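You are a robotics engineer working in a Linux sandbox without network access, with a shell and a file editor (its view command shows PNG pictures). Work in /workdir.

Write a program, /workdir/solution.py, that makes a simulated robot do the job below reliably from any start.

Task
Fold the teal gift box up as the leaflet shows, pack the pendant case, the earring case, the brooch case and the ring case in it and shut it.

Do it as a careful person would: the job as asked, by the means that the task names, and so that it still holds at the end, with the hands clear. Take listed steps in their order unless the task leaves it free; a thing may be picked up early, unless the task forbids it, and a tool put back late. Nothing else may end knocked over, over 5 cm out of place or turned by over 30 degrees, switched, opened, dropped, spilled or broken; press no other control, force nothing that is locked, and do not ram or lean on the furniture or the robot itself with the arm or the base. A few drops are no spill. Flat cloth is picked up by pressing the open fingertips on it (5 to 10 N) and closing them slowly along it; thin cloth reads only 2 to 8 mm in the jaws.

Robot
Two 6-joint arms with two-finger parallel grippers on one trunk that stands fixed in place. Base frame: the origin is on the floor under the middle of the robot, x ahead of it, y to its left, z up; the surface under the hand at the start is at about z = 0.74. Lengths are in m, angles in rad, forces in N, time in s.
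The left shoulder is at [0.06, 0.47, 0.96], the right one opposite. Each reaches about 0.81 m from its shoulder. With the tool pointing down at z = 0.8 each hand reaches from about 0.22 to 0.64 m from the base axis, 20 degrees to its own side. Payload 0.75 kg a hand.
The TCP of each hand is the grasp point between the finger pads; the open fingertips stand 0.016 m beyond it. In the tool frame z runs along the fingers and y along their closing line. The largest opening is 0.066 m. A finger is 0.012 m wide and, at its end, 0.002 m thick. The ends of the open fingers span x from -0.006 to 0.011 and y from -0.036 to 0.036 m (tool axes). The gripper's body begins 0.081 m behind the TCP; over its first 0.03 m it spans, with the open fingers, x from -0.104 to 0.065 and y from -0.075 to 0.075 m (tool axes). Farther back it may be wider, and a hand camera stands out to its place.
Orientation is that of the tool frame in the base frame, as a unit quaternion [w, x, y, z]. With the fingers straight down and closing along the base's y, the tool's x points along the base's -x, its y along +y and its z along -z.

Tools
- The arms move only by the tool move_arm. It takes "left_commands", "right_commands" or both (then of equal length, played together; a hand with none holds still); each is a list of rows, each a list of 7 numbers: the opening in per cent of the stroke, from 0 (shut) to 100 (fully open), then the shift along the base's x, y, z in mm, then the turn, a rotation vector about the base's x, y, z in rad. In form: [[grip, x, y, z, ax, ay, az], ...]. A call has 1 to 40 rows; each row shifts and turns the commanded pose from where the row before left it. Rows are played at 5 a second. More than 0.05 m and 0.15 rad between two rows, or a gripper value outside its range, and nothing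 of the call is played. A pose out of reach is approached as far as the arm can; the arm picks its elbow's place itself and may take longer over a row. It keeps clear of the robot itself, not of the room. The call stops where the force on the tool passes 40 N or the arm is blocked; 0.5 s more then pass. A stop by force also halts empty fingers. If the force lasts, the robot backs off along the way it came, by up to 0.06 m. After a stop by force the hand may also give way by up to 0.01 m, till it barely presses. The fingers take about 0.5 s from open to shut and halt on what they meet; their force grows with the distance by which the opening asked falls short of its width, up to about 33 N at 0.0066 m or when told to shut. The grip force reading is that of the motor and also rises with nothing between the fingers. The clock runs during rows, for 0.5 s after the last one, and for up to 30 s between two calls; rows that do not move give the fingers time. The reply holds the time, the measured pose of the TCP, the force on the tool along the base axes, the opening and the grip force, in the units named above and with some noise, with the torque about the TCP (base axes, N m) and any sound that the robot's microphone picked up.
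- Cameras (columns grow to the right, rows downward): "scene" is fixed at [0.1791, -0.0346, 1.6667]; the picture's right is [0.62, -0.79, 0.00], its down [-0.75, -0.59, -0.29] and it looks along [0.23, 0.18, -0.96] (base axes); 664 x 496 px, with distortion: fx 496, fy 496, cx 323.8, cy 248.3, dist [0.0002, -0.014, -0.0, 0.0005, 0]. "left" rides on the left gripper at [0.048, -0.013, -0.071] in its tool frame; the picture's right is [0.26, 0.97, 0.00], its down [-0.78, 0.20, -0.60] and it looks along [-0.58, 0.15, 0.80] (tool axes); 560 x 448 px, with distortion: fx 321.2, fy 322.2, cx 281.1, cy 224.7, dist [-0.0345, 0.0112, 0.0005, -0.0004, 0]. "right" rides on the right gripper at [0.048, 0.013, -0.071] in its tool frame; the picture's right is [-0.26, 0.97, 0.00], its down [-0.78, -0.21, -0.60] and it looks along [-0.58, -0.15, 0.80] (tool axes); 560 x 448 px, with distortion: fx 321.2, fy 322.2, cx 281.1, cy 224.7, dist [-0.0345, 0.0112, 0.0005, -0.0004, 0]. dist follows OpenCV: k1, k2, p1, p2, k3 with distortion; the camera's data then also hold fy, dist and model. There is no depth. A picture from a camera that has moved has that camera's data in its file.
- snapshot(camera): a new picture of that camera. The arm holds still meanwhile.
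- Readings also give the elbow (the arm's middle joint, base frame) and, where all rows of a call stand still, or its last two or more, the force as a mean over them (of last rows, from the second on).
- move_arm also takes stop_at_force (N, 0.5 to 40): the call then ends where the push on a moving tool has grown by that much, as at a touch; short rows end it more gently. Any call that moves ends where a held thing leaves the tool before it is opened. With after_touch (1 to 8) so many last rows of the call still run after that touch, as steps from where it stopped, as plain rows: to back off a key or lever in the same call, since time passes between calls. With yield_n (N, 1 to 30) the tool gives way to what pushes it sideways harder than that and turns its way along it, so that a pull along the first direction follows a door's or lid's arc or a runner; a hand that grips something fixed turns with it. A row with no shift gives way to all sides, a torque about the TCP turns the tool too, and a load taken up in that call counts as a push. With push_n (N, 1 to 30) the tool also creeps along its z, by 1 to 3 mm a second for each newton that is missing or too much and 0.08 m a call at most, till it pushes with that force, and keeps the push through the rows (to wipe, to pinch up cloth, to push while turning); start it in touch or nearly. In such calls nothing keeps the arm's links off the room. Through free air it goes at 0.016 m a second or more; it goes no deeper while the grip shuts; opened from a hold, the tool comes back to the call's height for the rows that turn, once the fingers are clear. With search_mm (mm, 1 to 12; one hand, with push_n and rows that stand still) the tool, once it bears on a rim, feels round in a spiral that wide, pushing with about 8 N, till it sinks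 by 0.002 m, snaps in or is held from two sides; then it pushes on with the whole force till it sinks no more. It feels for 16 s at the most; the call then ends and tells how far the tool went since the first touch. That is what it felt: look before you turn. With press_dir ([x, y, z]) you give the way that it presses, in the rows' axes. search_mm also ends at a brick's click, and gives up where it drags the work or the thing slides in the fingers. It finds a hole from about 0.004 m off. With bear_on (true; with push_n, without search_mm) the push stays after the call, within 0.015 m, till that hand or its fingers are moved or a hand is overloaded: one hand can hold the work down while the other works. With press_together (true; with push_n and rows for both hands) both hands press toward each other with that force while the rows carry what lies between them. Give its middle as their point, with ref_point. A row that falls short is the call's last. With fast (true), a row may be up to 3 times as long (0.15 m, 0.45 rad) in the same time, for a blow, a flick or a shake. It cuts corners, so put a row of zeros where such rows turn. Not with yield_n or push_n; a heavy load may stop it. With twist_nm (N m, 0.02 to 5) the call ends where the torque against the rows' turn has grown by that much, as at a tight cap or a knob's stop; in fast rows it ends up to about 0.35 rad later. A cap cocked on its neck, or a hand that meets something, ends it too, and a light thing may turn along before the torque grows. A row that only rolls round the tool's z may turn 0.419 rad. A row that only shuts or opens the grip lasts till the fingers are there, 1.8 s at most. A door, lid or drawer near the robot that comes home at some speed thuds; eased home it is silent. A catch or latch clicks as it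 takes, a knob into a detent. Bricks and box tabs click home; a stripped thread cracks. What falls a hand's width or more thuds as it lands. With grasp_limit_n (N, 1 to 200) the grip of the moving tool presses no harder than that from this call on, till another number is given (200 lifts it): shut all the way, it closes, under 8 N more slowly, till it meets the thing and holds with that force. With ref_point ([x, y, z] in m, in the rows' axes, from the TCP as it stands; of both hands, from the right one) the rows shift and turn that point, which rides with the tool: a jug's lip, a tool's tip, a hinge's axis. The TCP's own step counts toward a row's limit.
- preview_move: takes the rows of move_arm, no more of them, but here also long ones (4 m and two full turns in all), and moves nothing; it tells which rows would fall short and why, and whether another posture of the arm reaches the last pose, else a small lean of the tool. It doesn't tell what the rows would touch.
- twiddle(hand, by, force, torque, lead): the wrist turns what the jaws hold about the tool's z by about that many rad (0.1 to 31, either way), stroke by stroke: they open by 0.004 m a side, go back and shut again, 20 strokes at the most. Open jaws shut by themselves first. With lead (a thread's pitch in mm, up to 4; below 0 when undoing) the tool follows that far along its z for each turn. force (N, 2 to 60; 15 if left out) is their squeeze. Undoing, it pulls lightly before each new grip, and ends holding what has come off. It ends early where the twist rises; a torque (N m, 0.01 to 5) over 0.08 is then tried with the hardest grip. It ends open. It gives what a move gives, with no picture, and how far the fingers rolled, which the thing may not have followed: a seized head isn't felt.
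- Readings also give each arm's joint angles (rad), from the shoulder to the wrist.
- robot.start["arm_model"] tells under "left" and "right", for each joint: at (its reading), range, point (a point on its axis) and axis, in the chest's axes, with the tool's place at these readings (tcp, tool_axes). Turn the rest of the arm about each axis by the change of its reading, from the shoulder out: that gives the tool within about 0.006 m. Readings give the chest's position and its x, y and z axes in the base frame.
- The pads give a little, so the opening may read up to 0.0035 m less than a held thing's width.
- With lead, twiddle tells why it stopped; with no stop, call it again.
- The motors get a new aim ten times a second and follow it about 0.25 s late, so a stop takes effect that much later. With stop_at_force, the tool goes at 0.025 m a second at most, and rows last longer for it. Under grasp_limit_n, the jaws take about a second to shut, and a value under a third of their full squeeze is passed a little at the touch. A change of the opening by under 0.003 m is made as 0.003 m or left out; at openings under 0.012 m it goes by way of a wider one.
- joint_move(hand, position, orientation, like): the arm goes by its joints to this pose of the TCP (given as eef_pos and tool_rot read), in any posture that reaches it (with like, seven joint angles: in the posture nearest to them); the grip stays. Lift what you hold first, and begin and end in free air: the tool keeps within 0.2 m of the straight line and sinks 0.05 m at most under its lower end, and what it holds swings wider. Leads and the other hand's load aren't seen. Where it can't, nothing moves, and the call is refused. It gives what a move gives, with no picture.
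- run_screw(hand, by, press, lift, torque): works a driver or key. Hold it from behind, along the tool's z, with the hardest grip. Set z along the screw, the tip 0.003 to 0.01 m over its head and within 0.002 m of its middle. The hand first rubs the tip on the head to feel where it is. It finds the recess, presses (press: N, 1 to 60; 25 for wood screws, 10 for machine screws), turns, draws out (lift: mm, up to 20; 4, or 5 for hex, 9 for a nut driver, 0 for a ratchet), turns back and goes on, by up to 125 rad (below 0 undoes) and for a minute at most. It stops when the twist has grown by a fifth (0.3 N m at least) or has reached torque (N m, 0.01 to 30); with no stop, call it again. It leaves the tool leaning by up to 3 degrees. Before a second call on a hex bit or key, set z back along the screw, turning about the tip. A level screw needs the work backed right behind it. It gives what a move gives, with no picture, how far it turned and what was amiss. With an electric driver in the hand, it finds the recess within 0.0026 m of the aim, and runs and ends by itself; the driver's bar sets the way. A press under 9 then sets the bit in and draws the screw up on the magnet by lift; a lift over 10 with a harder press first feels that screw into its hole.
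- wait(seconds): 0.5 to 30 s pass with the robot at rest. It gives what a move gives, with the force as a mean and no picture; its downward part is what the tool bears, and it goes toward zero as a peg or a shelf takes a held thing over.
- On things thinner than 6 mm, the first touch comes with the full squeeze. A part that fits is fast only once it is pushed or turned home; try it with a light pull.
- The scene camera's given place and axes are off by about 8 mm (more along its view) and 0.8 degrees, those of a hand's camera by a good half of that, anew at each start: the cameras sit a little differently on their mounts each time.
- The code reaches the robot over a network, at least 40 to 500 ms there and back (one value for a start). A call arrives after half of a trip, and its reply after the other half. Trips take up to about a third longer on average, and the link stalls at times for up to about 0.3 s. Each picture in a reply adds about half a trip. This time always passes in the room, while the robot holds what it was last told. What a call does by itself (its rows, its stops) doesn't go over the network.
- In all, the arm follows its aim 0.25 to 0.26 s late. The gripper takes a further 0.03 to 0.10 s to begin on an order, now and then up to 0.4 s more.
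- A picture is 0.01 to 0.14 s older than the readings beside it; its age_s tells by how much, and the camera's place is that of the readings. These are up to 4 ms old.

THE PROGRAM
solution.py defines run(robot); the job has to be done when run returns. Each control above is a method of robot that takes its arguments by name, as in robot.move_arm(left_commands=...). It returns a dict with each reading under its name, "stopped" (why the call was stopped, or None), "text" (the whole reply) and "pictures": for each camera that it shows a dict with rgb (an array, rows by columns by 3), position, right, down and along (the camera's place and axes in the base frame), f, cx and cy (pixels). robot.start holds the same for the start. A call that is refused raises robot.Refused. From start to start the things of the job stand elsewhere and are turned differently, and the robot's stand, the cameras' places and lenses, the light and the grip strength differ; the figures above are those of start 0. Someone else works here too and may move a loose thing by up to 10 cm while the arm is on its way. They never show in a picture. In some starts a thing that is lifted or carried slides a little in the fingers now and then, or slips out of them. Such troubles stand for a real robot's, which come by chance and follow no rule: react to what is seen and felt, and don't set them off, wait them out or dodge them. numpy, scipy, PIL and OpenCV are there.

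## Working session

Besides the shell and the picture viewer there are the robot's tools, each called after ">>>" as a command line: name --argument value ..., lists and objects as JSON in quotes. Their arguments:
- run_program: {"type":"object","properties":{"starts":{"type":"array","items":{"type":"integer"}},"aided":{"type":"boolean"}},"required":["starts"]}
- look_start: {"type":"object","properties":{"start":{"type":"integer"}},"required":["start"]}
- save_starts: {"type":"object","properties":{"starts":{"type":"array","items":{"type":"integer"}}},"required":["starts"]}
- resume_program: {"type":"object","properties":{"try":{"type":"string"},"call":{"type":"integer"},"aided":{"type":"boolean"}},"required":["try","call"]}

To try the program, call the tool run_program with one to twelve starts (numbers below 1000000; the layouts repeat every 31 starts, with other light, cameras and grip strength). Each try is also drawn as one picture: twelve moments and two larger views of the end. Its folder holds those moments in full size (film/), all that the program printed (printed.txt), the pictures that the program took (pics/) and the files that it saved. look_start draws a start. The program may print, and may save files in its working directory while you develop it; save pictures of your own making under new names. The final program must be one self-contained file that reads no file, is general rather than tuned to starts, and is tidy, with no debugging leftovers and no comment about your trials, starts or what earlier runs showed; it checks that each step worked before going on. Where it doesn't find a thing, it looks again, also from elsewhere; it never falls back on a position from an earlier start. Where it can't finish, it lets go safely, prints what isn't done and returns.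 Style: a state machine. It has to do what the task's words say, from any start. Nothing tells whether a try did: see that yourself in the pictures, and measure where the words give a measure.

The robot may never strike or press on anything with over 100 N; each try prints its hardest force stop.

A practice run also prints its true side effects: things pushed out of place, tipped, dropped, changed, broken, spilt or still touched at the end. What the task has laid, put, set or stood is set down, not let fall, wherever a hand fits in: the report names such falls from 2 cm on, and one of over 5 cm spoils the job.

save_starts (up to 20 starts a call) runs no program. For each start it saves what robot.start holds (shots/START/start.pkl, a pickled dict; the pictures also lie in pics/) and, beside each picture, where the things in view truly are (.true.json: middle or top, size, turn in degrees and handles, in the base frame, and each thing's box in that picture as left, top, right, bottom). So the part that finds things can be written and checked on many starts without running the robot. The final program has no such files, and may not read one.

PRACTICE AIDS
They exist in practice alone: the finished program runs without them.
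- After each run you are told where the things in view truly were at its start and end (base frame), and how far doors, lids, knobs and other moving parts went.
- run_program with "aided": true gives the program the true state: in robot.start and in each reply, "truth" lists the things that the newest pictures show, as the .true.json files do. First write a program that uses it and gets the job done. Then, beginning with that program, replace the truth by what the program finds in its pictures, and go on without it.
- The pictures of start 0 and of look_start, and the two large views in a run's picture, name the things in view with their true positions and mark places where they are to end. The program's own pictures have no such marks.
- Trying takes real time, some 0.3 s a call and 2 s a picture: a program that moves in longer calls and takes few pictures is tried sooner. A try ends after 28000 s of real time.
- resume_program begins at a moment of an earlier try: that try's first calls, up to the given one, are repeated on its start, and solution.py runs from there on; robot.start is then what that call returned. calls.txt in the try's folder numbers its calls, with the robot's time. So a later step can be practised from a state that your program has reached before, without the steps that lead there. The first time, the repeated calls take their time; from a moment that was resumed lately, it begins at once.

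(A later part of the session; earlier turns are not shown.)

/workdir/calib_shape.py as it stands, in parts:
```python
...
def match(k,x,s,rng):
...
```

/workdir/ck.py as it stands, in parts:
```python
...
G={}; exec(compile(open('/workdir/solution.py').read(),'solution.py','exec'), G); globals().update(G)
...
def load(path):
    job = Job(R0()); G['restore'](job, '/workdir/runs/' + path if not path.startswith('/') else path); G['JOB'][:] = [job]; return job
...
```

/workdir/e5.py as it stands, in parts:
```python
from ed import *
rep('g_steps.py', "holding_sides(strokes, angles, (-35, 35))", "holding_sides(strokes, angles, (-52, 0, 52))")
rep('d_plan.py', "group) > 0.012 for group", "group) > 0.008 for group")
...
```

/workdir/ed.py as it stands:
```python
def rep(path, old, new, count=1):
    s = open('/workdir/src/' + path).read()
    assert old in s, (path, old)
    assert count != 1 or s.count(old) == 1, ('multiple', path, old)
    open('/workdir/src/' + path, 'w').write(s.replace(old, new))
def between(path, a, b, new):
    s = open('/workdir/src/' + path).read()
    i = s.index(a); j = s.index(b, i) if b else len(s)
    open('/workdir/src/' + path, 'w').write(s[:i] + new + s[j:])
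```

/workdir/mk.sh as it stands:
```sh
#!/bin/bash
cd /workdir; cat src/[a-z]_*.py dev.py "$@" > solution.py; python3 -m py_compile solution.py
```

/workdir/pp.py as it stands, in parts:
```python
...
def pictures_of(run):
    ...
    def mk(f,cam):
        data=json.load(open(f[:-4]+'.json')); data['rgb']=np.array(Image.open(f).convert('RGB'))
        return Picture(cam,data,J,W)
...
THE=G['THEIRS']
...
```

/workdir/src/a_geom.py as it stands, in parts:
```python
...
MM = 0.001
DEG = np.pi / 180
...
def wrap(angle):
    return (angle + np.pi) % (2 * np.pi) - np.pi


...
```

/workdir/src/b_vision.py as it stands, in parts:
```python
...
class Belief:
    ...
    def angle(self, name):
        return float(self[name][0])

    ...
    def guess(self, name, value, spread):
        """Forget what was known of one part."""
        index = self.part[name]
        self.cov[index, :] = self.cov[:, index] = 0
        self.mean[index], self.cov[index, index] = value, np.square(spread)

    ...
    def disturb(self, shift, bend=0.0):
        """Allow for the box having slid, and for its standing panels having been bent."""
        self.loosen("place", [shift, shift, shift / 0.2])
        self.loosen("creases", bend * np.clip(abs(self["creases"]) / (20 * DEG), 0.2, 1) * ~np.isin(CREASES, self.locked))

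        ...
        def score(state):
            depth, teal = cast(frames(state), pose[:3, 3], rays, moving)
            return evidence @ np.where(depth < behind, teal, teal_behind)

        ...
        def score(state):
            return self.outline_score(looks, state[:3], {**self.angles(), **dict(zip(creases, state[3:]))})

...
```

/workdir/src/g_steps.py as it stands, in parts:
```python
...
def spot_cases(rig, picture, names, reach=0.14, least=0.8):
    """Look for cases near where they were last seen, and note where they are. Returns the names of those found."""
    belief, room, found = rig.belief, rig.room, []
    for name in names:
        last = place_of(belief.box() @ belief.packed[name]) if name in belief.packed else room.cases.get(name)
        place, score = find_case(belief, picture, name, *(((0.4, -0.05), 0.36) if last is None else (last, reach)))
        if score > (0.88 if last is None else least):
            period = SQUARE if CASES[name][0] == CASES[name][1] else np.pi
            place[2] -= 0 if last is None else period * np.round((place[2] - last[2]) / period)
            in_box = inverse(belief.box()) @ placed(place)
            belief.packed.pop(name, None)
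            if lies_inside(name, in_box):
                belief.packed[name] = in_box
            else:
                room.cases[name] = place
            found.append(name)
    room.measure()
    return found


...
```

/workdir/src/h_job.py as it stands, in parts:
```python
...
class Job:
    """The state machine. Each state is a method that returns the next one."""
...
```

```bash
cd /workdir; cat > t71.py <<'E'
from pp import *
import re
take=G['_take_in']; rng=np.random.default_rng(0); bad=0; tot=0; shownc=0
for run in sys.argv[1:]:
    starts,pics,C=pictures_of(run); cks=sorted(int(f.split('_')[-1][:-4]) for f in glob.glob('runs/%s/ck_*'%run)); out=[]
    for l in open('runs/%s/log.txt'%run):
        m=re.match(r'\s*(\d+)  look (\w) \S+ \S+ \S+ B \S+ \S+ \S+ (fr|in|bk) ',l)
        if not m or (m[3]=='in' and ' fr ' not in l.split('|')[0]): continue
        n=int(m[1]); ck=[c for c in cks if c>=n]
        if not ck or ck[0]-n>12: continue
        job=load('%s/ck_%d.pkl'%(run,ck[0])); B=job.rig.belief; mk,cam,T=pics[n]
        cre={'fr':['front','inner'],'in':['inner','front'],'bk':['back','lid']}[m[3]]
        truth={c:T['teal gift box '+THE.get(c,c)]['now'] for c in cre if 'teal gift box '+THE.get(c,c) in T}
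        if len(truth)<2 or cre[0] in B.locked: continue
        for c in cre: B.guess(c,max(0,truth[c]+rng.normal()*10)*DEG if c!='lid' else 0,8*DEG)
        B.disturb(3*MM); G['SCANS'].clear(); t0=time.time(); shown=take(B,mk(),cre)
        err=max(abs(B.angle(c)/DEG-truth[c]) for c in cre); tot+=1; ok=shown is not None and cre[0] in shown; shownc+=ok
        if err>14 or not ok: out.append('%d%s %s->%s %s %s'%(n,cam[0],[round(truth[c]) for c in cre],[round(B.angle(c)/DEG) for c in cre],'SHOWN' if ok else 'none' if shown is None else 'unsure',G['SCANS'][-1:])); bad+=ok
    for o in out: print(run[-2:],o)
print(tot,'shown',shownc,'wrong',bad,'%.1fs'%(time.time()-t0))
E
(python3 t71.py 081_start1{0,1,6,8} 081_start2{0,1} > a.txt 2>&1 &  python3 t71.py 081_start2{2,3,9} 081_start3{0,2,8} > b.txt 2>&1; wait); cat a.txt b.txt | cut -c1-130
```

```text
10 265l [46, 33]->[47, 34] unsure ['in 36(4,4) fr 36(5,0)']
11 245r [42, 1]->[43, 17] SHOWN ['fr 42(7,0) in 12(5,0)']
11 537l [0, 0]->[30, 3] SHOWN ['bk 24(44,44) lid 12(7,1)']
16 306l [57, 2]->[56, 16] SHOWN ['fr 60(18,36) in 18(9,9)']
18 299r [47, 1]->[47, 12] unsure ['fr 54(4,7) in 0(2,0)']
18 587l [33, 0]->[34, 3] unsure ['bk 30(1,0) lid 6(0,0)']
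20 256l [47, 33]->[43, 35] unsure ['in 30(2,2) fr 42(2,2)']
21 290l [57, 2]->[58, 29] SHOWN ['fr 60(29,0) in 27(7,7)']
21 310l [57, 2]->[58, 20] SHOWN ['fr 60(17,0) in 27(7,11)']
21 321l [12, 40]->[34, 44] SHOWN ['in 36(5,5) fr 42(7,0)']
21 563r [-2, 25]->[13, 0] none ['bk 0(9,2) lid 24(1,1)']
21 585l [5, 25]->[9, 9] SHOWN ['bk 12(7,1) lid 24(0,1)']
25 shown 20 wrong 7 2.3s
30 260r [43, 1]->[42, 17] SHOWN ['fr 39(8,0) in 18(9,6)']
30 321r [37, 43]->[42, 23] unsure ['fr 54(3,3) in 12(2,6)']
38 258r [43, 1]->[46, 7] unsure ['fr 54(2,0) in 0(1,0)']
38 270l [48, 33]->[46, 34] unsure ['in 48(1,1) fr 30(6,1)']
24 shown 21 wrong 1 2.3s
```

```bash
cd /workdir; cat > t72.py <<'E'
from pp import *
import re
fc=G['_find_case']
for run in sys.argv[1:]:
    starts,pics,C=pictures_of(run); cks=sorted(int(f.split('_')[-1][:-4]) for f in glob.glob('runs/%s/ck_*'%run)); out=[]
    for l in open('runs/%s/log.txt'%run):
        m=re.match(r'\s*(\d+)  case (\w) pend (\S+) .*\(\[(\S+), (\S+), \S+\], (\S+),',l)
        if not m or int(m[1]) not in pics: continue
        n=int(m[1]); ck=[c for c in cks if c>=n] or cks[-1:]
        if len(out)>9: break
        B=load('%s/ck_%d.pkl'%(run,ck[0])).rig.belief; t=np.array([float(m[4]),float(m[5]),float(m[6])*DEG])
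        pl,sc=fc(B,pics[n][0](),'pendant case',t,0.03)
        out.append('%s %s>%.2f%s'%(m[2],m[3],sc,'' if pl is None else '(%.0f,%.0f)'%(np.linalg.norm(pl[:2]-t[:2])*1000,abs(wrap(2*(pl[2]-t[2])))/2/DEG)))
    print(run[-2:],' '.join(out))
E
(python3 t72.py 081_start1{0,1,6,8} 081_start2{0,1} > a.txt 2>&1 &  python3 t72.py 081_start2{2,3,9} 081_start3{0,2,8} > b.txt 2>&1; wait); cat a.txt b.txt | cut -c1-230;  n=$(grep "TROUBLE the fingers missed the brooch" runs/081_start23/log.txt | awk '{print $1}'); W=140 ./L $((n-9)) $((n+9)) 081_start23 | head -9; grep -B3 "TROUBLE the pendant case has" runs/081_start38/log.txt | cut -c1-140; grep -B3 "TROUBLE no hand can slide" runs/081_start18/log.txt | cut -c1-180
```

```text
10 s 1.00>1.00(4,0) s 1.00>1.00(1,0) r 1.00>1.00(1,0) r 0.98>1.00(0,0) r 0.26>0.33(10,90) r 0.64>0.92(2,1)
11 s 1.00>0.99(2,2) s 1.00>1.00(1,1) s 1.00>0.99(3,2) r 1.00>1.00(1,1) r 1.00>1.00(3,0) r 0.76>0.84(3,1)
16 s 1.00>1.00(0,0) s 1.00>1.00(4,0) l 0.93>0.93(3,0) l 0.40>0.75(4,0) r 0.97>0.96(5,0) r 0.54>0.67(10,90) r 0.91>1.00(4,0)
18 s 1.00>1.00(3,1) s 1.00>1.00(3,1) l 1.00>1.00(5,1) l 1.00>1.00(5,1) l 0.00>0.00 l 0.84>1.00(5,0)
20 s 0.00>0.00 s 0.00>0.00 r 1.00>1.00(4,0) s 0.00>0.00 r 1.00>1.00(4,0) r 0.76>0.73(4,0) r 0.70>1.00(3,1) l 0.46>0.60(2,5) l 0.68>0.91(4,0)
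21 s 0.00>0.00 s 0.00>0.00 r 0.99>1.00(4,0) s 0.00>0.00 r 1.00>1.00(4,0) r 0.96>0.96(2,1) r 1.00>1.00(1,0) r 0.41>0.47(8,1) r 0.44>0.67(5,1) l 0.48>0.71(2,0)
22 s 1.00>0.99(2,0) s 1.00>0.98(5,0) l 1.00>1.00(5,0) l 0.81>0.96(7,1) l 0.71>0.98(5,1)
23 s 0.00>0.00 s 0.00>0.00 r 1.00>1.00(3,1) r 0.84>0.98(4,1) r 0.99>1.00(4,1) r 0.42>0.42(13,89) r 0.94>1.00(4,0)
29 s 0.29>0.31(15,6) s 0.70>0.68(13,13) r 1.00>1.00(4,0) l 0.60>0.57(4,0) l 0.86>1.00(5,0) r 0.92>1.00(4,0)
30 s 0.67>0.63(20,9) s 0.71>0.74(26,11) r 0.96>1.00(6,0) l 1.00>1.00(6,0) l 0.86>0.95(8,1) r 0.83>0.95(10,3)
32 s 0.95>0.94(5,1) s 0.93>0.95(5,1) s 0.95>0.92(6,1) r 0.89>0.90(3,0) r 1.00>1.00(4,1) r 0.38>0.44(17,88) r 0.33>0.58(14,90) l 0.52>0.72(4,0) r 0.57>0.77(4,1)
38 s 1.00>1.00(9,1) s 1.00>1.00(6,1) s 1.00>1.00(7,1) r 0.41>0.48(9,1) s 1.00>1.00(6,1) r 1.00>1.00(8,0) r 1.00>1.00(5,1) r 0.29>0.34(15,63) r 0.68>0.89(7,1)
590 look s ok 197/217 0.95 B 315 -37 y-37.1 | y-38 t0 
590 case s broo 0.61 [ 519.4 -281.7 86.5] ([0.501, -0.169, 0.752], -96.0, 0)
590 case s ring 0.00 None ([0.496, -0.251, 0.752], -85.0, 0)
592 case r broo 1.00 [ 500.2 -164.5 84.6] ([0.501, -0.169, 0.752], -96.0, 0)
592 PLAN 0s pack the brooch case right 0.36 [] [] 
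594 case r broo 0.49 [ 493.7 -185.1 92.1] ([0.426, -0.208, 0.752], -97.0, 0)
599 grip r [235 -11 11] miss [ 2.2 -1.5 -0.4] F [0 1 2] w 0.0 | y-38 t0 
599 TROUBLE the fingers missed the brooch case
602 grip 200 r [237 -12 10] miss [ 2.1 -0.9 -0.2] F [ 1 1 -1] w 26.1 | y-38 t0 
539  case s ring 1.00 [ 314.4 -118.4  135.8] ([0.308, -0.117, 0.752], 135.0, 0)
539 PLAN 0s pack the pendant case right 0.35 [] []  
541  case r pend 0.41 [ 409.8 -122.9  127.9] ([0.391, -0.133, 0.752], 135.0, 0)
541 TROUBLE the pendant case has moved
108   grip 15 l [-86  29  22] miss [ 2.9 -0.6 -1.3] F [1 1 4] w 1.8 | T 420 240 741 y-88 t0 Rs 21
110   grip 200 l [ -89 -160   26] miss [1.8 3.5 1.8] F [ 1  3 -4] w 30.2 | T 331 270 741 y-18 t0 Rs 21
113  look l ok 121/121 0.99 B 334 268 y-18.1   | T 331 270 741 y-18 t0 Rs 21 
113 TROUBLE no hand can slide the box
```

```bash
cd /workdir; cat > /tmp/e6.py <<'E'
import sys; sys.path.insert(0,'/workdir')
from ed import *
rep('g_steps.py','''    """Look for cases near where they were last seen, and note where they are. Returns the names of those found."""''',
'''    """Look for cases near where they were last seen, and note where they are. Returns the names of those found.

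    A case that is right where it was need only show with the least score.
    """''')
rep('g_steps.py','''        if score > (0.88 if last is None else least):
''','''        if score > 0.88 or (score and last is not None and score > np.interp(
                np.linalg.norm((place - last)[:2]), (0.006, 0.025), (least, 0.8))):
''')
E
python3 /tmp/e6.py; cat > x1.py <<'E'
Job.SETBACKS=4; Job.TRIES=3
RESUME='/workdir/runs/081_start38/ck_491.pkl'
SPLIT=('ease','raise the back')
E
./mk.sh x1.py
```

```text
(no output)
```

>>> resume_program --try "081_start38" --call 491 --aided true

```text
start 38: the program ran to its end; ended at 1672 s after 135 calls; force stops 0; side effects: none; picture: runs/082_start38/film.png
truly, at the start (base frame, m): teal gift box middle [0.387, 0.136, 0.741], turned -75.0 degrees; pendant case middle [0.421, -0.134, 0.752], turned 131.0 degrees; teal gift box inside top [0.389, 0.137, 0.743], turned -75.0 degrees; earring case middle [0.371, -0.068, 0.752], turned 121.0 degrees; brooch case middle [0.357, -0.182, 0.752], turned 124.0 degrees; ring case middle [0.308, -0.117, 0.752], turned 135.0 degrees; teal gift box front wall middle [0.304, 0.114, 0.741], turned to -0.0 degrees (shut 90.0, open 0.0); teal gift box wall top middle [0.281, 0.108, 0.741], turned to -0.0 degrees (shut 90.0, open 0.0); teal gift box inner wall middle [0.259, 0.102, 0.741], turned to 0.0 degrees (shut 90.0, open 0.0); teal gift box right front ear middle [0.33, 0.011, 0.741], turned to -0.0 degrees (shut 90.0, open 0.0); teal gift box right side middle [0.415, 0.033, 0.741], turned to 0.0 degrees (shut 90.0, open 0.0); teal gift box left front ear middle [0.275, 0.216, 0.741], turned to -0.0 degrees (shut 90.0, open 0.0); teal gift box left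 side middle [0.36, 0.239, 0.741], turned to 0.0 degrees (shut 90.0, open 0.0); order tray middle [0.365, -0.126, 0.744], turned 127.0 degrees; teal gift box back wall middle [0.471, 0.159, 0.741], turned to -0.0 degrees (shut 90.0, open 0.0); teal gift box right back ear middle [0.498, 0.056, 0.741], turned to 0.0 degrees (shut 90.0, open 0.0)
truly, at the end (base frame, m): teal gift box middle [0.288, 0.168, 0.742], turned -76.0 degrees; pendant case middle [0.421, -0.134, 0.752], turned 131.0 degrees; teal gift box inside top [0.289, 0.168, 0.743], turned -76.0 degrees; earring case middle [0.371, -0.069, 0.752], turned 121.0 degrees; brooch case middle [0.357, -0.183, 0.752], turned 124.0 degrees; ring case middle [0.308, -0.117, 0.752], turned 135.0 degrees; polishing cloth middle [0.458, -0.397, 0.756], its own corners [[0.374, -0.363, 0.741], [0.354, -0.445, 0.742], [0.524, -0.395, 0.741], [0.495, -0.272, 0.741]], 32% lying open; teal gift box left side middle [0.266, 0.252, 0.762], turned to 88.7 degrees (shut 90.0, open 0.0); teal gift box left back ear middle [0.335, 0.246, 0.762], turned to 86.6 degrees (shut 90.0, open 0.0); teal gift box left lid wing middle [0.434, 0.286, 0.756], turned to 101.1 degrees (shut 90.0, open 0.0); folded work t-shirt middle [0.422, 0.591, 0.769], turned -89.0 degrees; folded work t-shirt middle [0.428, 0.583, 0.749], turned -91.0 degrees; teal gift box back wall middle [0.372, 0.189, 0.742], turned to -0.0 degrees (shut 90.0, open 0.0); teal gift box lid middle [0.451, 0.209, 0.742], turned to 0.1 degrees (shut 90.0, open 0.0); teal gift box wall top middle [0.226, 0.152, 0.782], turned to 86.2 degrees (shut 90.0, open 0.0); teal gift box inner wall middle [0.23, 0.153, 0.762], turned to 92.7 degrees (shut 90.0, open 0.0)
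truly, parts that move: teal gift box front wall turns from 90 (shut) to 0 (open) degrees: -0 at the start, -0.1 to 90.7 on the way, 89.2 at the end; teal gift box wall top turns from 90 (shut) to 0 (open) degrees: -0 at the start, -0.3 to 87.8 on the way, 86.2 at the end; teal gift box inner wall turns from 90 (shut) to 0 (open) degrees: 0 at the start, -1.3 to 129.6 on the way, 92.7 at the end; teal gift box right front ear turns from 90 (shut) to 0 (open) degrees: -0 at the start, -16.2 to 145.4 on the way, 89.5 at the end; teal gift box right side turns from 90 (shut) to 0 (open) degrees: 0 at the start, 0 to 141.8 on the way, 90.4 at the end; teal gift box left front ear turns from 90 (shut) to 0 (open) degrees: -0 at the start, -6.9 to 146.6 on the way, 89.5 at the end; teal gift box left side turns from 90 (shut) to 0 (open) degrees: 0 at the start, 0 to 139.6 on the way, 88.7 at the end; teal gift box back wall turns from 90 (shut) to 0 (open) degrees: -0 at the start, -0.6 to 0.6 on the way, -0 at the end
Not done: folding the box, packing the pendant case, packing the earring case, packing the brooch case, packing the ring case, shutting the lid (it did not work to raise the back wall).
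```

```bash
cd /workdir; W=190 ./L 491 9999 082_start38 | head -120
```

```text
491 PLAN 2s ease the flap back right 0.10 [0.015, 0.0, -1.0] [([-35, 120, 18], [0.384, 3.142, 0.0])] 5 [ 315.2 317.2 -186.2]
493 look s ok 243/328 0.96 B 315 242 y-136.2 | y-136 t0 flap 86? 
493 PLAN 2s ease the flap back right 0.10 [0.015, 0.0, -1.0] [([-35, 120, 18], [0.384, 3.142, 0.0])] 5 [ 315.3 317.2 -186.2]
495 look l ok 83/89 0.98 B 317 241 y-136.4 | y-136 t0 flap 86? 
496 f [87] l [-86 -2 21] miss [ 0.3 -2.1 -0.4] F [0 0 3] w 31.1 | y-136 t0 flap 86?
497 grip 15 l [-85 -3 19] miss [ 1.5 -3. -2.5] F [-1 2 7] w 2.3 | y-136 t0 flap 86?
499 grip 200 l [-109 6 22] miss [-1.4 -4. -0.8] F [-1 0 -2] w 30.1 | y174 t0 flap 86?
502 look l ok 57/65 1.00 B 313 318 y-186.3 | y174 t0 flap 86? 
502 PLAN 1s ease the flap back right 0.16 [0.015, 0.0, -1.0] [([-35, 120, 18], [0.384, 3.142, 0.0])] 
504 look l ok 39/40 0.99 B 314 319 y-186.1 | y174 t0 flap 86 
507 f [87] l [-24 119 6] miss [ 1.4 -1.2 1.5] F [ 3 -5 18] w 0.0 | y174 t0 flap 86
509 look r ok 35/36 0.99 B 312 318 y-186.0 | y174 t0 flap 86 
510 f [87] r [ 15 231 13] miss [ 0.2 0.2 -0.5] F [ 3 11 2] w 26.0 | y174 t0 flap 86
511 grip 200.0 r [ 15 230 13] miss [ 0.3 -0.5 -0.5] F [0 1 6] w 1.8 | y174 t0 flap 88
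512 f [73] r [ 15 232 14] miss [ 0.1 -1.1 0.1] F [-2 -6 -2] w 1.8 | y174 t0 flap 74
513 f [58] r [ 15 235 12] miss [-0.3 -1. 0.2] F [-3 -3 -2] w 1.8 | y174 t0 flap 60
514 f [44] r [ 13 238 11] miss [-1.8 -0.9 0.5] F [0 1 0] w 1.8 | y174 t0 flap 45
516 f [57] r [ 13 236 12] miss [-1.8 -0.2 0.4] F [0 5 3] w 1.8 | y174 t0 flap 57
517 f [64] r [ 13 235 13] miss [-1.7 -0.4 0.5] F [1 6 2] w 1.8 | y174 t0 flap 64
518 grip 200 r [ 13 235 13] miss [-1.7 -0.4 0.4] F [-1 0 0] w 25.8 | y174 t0 flap 67
523 look r ok 208/243 0.97 B 313 318 y-186.1 flap 70 ['flap 72(20,2)'] | y174 t0 flap 67 
523 PLAN 4s raise the back wall left 0.16 [0.17, 0.0, 0.5, -1.0] [([88, -27, 43], [0.025, 0.175, 0.384, -1.0])] 11 [298.4 152.6 -76.1]
525 look s ok 196/242 0.94 B 313 318 y-186.1 | y174 t0 bk -0? lid 0? flap 67? Lw 101? Rw 101? 
525 PLAN 4s raise the back wall left 0.16 [0.17, 0.0, 0.5, -1.0] [([88, -27, 43], [0.025, 0.175, 0.384, -1.0])] 11 [298.4 152.8 -76.1]
527 look l ok 86/94 0.98 B 315 316 y-186.3 | y174 t0 bk -0 lid 0? flap 67? Lw 101 Rw 101? 
528 f [-1, 1] l [-85 -1 23] miss [ 1.7 -0.9 1.4] F [0 0 2] w 31.1 | y174 t0 bk -0 lid 0? flap 67? Lw 101 Rw 101?
529 grip 15 l [-84 0 21] miss [ 2.3 -0.4 -0.4] F [0 1 6] w 2.3 | y174 t0 bk 0 lid 0? flap 67? Lw 101 Rw 101?
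531 grip 200 l [24 85 28] miss [-4.1 2.4 5.4] F [ 1 0 -1] w 30.1 | y-76 t0 bk -0 lid 0? flap 67? Lw 101 Rw 101?
534 look l ok 119/125 0.98 B 299 149 y-76.0 | y-76 t0 bk -0 lid 0? flap 67? Lw 101? Rw 101? 
534 PLAN 1s raise the back wall left 0.36 [0.17, 0.0, 0.5, -1.0] [([88, -27, 43], [0.025, 0.175, 0.384, -1.0])] 
537 look r ok 101/103 0.98 B 298 150 y-75.8 | y-76 t0 bk -0 lid 0? flap 67? Lw 101? Rw 101? 
543 f [-1, 1] r [ 85 -27 26] miss [-0.1 -2.2 -0.9] F [ 1 -1 1] w 23.7 | y-76 t0 bk -0 lid 0? flap 67? Lw 101? Rw 101
544 grip 18 r [ 85 -27 26] miss [-0.6 -2.1 -1.4] F [1 0 2] w 2.1 | T 290 154 754 y-76 t8 bk -0 lid 0? flap 67? Lw 101? Rw 101
545 f [-1, 1] r [ 85 -26 25] miss [-0.5 -1.4 -1.8] F [ 5 -3 20] w 2.1 | T 291 154 755 y-76 t9 bk 0 lid 0? flap 67? Lw 101? Rw 101
546 bear 25.0 r [ 85 -26 25] miss [-0.6 -1.2 -2. ] F [ 2 0 24] w 2.1 | T 291 155 755 y-76 t9 bk 0 lid 0? flap 67? Lw 101? Rw 101
548 look l FAIL 14/32 1.00 B 298 150 y-75.8 | T 291 154 756 y-76 t10 bk 0? lid -0 flap 67 Lw 101 Rw 101? 
549 look s FAIL 28/54 0.97 B 298 150 y-75.8 | T 291 154 756 y-76 t10 bk 0? lid -0 flap 67 Lw 101 Rw 101? 
549 TROUBLE the box is not to be seen
553 grip 200 l [-76 168 56] miss [-0.1 -0.5 -0.9] F [ 3 3 -1] w 52.0 | T 291 155 755 y-76 t9 bk 0? lid -0 flap 67 Lw 101 Rw 101?
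556 grip 200 r [ 85 -26 25] miss [-0.2 0.3 0.2] F [-1 1 0] w 23.0 | y-76 t0 bk -0 lid 0 flap 67 Lw 101 Rw 101?
561 look s ok 267/308 0.95 B 299 156 y-75.7 | y-76 t0 bk -0 lid 0 flap 67? Lw 101 Rw 101? 
563 look l ok 202/255 0.94 B 298 154 y-75.8 bk -0 lid 1 ['bk 0(75,0) lid 1(14,0)'] | y-76 t0 bk -0 lid 0 flap 67 Lw 101 Rw 101? 
563 PLAN 1s raise the back wall left 0.28 [0.17, 0.0, 0.5, -1.0] [([88, 17, 43], [-0.025, 0.175, 0.733, -1.0])] 
565 look r ok 90/98 0.98 B 300 156 y-75.6 | y-76 t0 bk -0 lid 0 flap 67? Lw 101 Rw 101? 
571 f [0, 1] r [86 24 28] miss [ 0.5 -1.4 -0.8] F [ 4 -3 3] w 23.2 | y-76 t0 bk -0 lid 0? flap 67? Lw 101 Rw 101
572 grip 18 r [83 24 28] miss [-2.3 -1.2 -0.4] F [ 3 -1 2] w 2.1 | T 288 162 754 y-76 t8 bk -0 lid 0? flap 67? Lw 101 Rw 101
573 f [0, 1] r [84 24 28] miss [-1.4 -0.7 -0.8] F [ 3 -1 22] w 2.1 | T 288 161 756 y-76 t10 bk 0 lid 0? flap 67? Lw 101 Rw 101
574 bear 25.0 r [84 24 28] miss [-1.1 -0.7 -0.9] F [ 1 0 24] w 2.3 | T 289 161 756 y-76 t10 bk 0 lid 0? flap 67? Lw 101 Rw 101
576 look l FAIL 15/35 0.99 B 300 156 y-75.6 | T 288 161 757 y-76 t10 bk 0 lid -0 flap 67 Lw 101 Rw 101 
577 look s FAIL 9/24 1.00 B 300 156 y-75.6 | T 288 161 757 y-76 t10 bk 0 lid -0 flap 67 Lw 101 Rw 101 
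577 TROUBLE the box is not to be seen
581 grip 200 l [-75 166 54] miss [-1. -1.1 -1.2] F [ 3 2 -2] w 52.0 | T 289 162 755 y-76 t9 bk 0 lid -0 flap 67 Lw 101 Rw 101
584 grip 200 r [84 24 28] miss [-1.2 -0.1 0.5] F [0 0 0] w 23.0 | y-76 t0 bk -0 lid 0 flap 67 Lw 101 Rw 101
589 look s ok 272/305 0.95 B 297 163 y-76.0 | y-76 t0 bk -0 lid 0 flap 67? Lw 101 Rw 101? 
591 look l ok 200/257 0.96 B 297 161 y-76.0 bk -0 lid 1 ['bk 0(76,0) lid 0(14,0)'] | y-76 t0 bk -0 lid 0 flap 67 Lw 101 Rw 101? 
591 PLAN 1s raise the back wall left 0.23 [0.17, 0.0, 0.5, -1.0] [([88, -27, 43], [0.025, 0.175, 0.384, -1.0])] 
593 look r ok 100/102 0.98 B 295 163 y-75.9 | y-76 t0 bk -0 lid 0? flap 67? Lw 101 Rw 101? 
599 f [0, 1] r [ 84 -25 29] miss [-1.7 -0.5 1.3] F [0 0 1] w 23.9 | y-76 t0 bk -0 lid 0? flap 67? Lw 101 Rw 101?
600 grip 18 r [ 85 -27 26] miss [-0.9 -1.5 -1.5] F [ 4 -3 3] w 2.1 | T 288 167 758 y-76 t11 bk -0 lid 0? flap 67? Lw 101 Rw 101?
601 f [0, 1] r [ 85 -26 26] miss [-0.2 -1. -1.7] F [ 3 -1 21] w 2.1 | T 289 167 758 y-77 t11 bk 0 lid 0? flap 67? Lw 101 Rw 101?
602 bear 25.0 r [ 86 -26 25] miss [ 0. -0.9 -2.1] F [-2 1 24] w 2.3 | T 289 167 759 y-77 t12 bk 0 lid 0? flap 67? Lw 101 Rw 101?
604 look l FAIL 11/30 1.00 B 295 163 y-75.9 | T 289 167 759 y-77 t12 bk 0? lid -0 flap 67 Lw 101 Rw 101? 
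605 look s FAIL 23/58 0.94 B 295 163 y-75.9 | T 289 167 759 y-77 t12 bk 0? lid -0 flap 67 Lw 101 Rw 101? 
605 TROUBLE the box is not to be seen
609 grip 200 l [-76 165 54] miss [-0.7 -0.8 -0.8] F [ 3 4 -2] w 52.0 | T 289 168 758 y-76 t11 bk 0? lid -0 flap 67 Lw 101 Rw 101?
612 grip 200 r [ 85 -26 25] miss [-0.9 -0.2 0.4] F [-4 2 -1] w 23.0 | y-76 t0 bk 0? lid 0 flap 67 Lw 101 Rw 101?
617 look s ok 253/306 0.96 B 295 168 y-75.8 | y-76 t0 bk -0 lid 0 flap 67? Lw 101 Rw 101? 
619 look l ok 198/256 0.95 B 295 166 y-75.9 bk 0 lid 0 ['bk 0(78,0) lid 1(14,0)'] | y-76 t0 bk -0 lid 0 flap 67 Lw 101 Rw 101? 
619 PLAN 1s raise the back wall left 0.14 [0.17, 0.0, 0.5, -1.0] [([88, 17, 43], [-0.025, 0.175, 0.733, -1.0])] 
619 GIVE UP it did not work to raise the back wall
622 grip 200 l [-150 119 77] miss [ 0.4 -0.1 -1. ] F [ 3 2 -2] w 66.0 | y-76 t0 bk -0 lid 0 flap 67 Lw 101 Rw 101?
END 626 {'raise the back wall': 4} ['the box is not to be seen', 'the box is not to be seen', 'the box is not to be seen', 'it did not work to raise the back wall'] Ls 89 Rs 90? LF 90? RF 90
```

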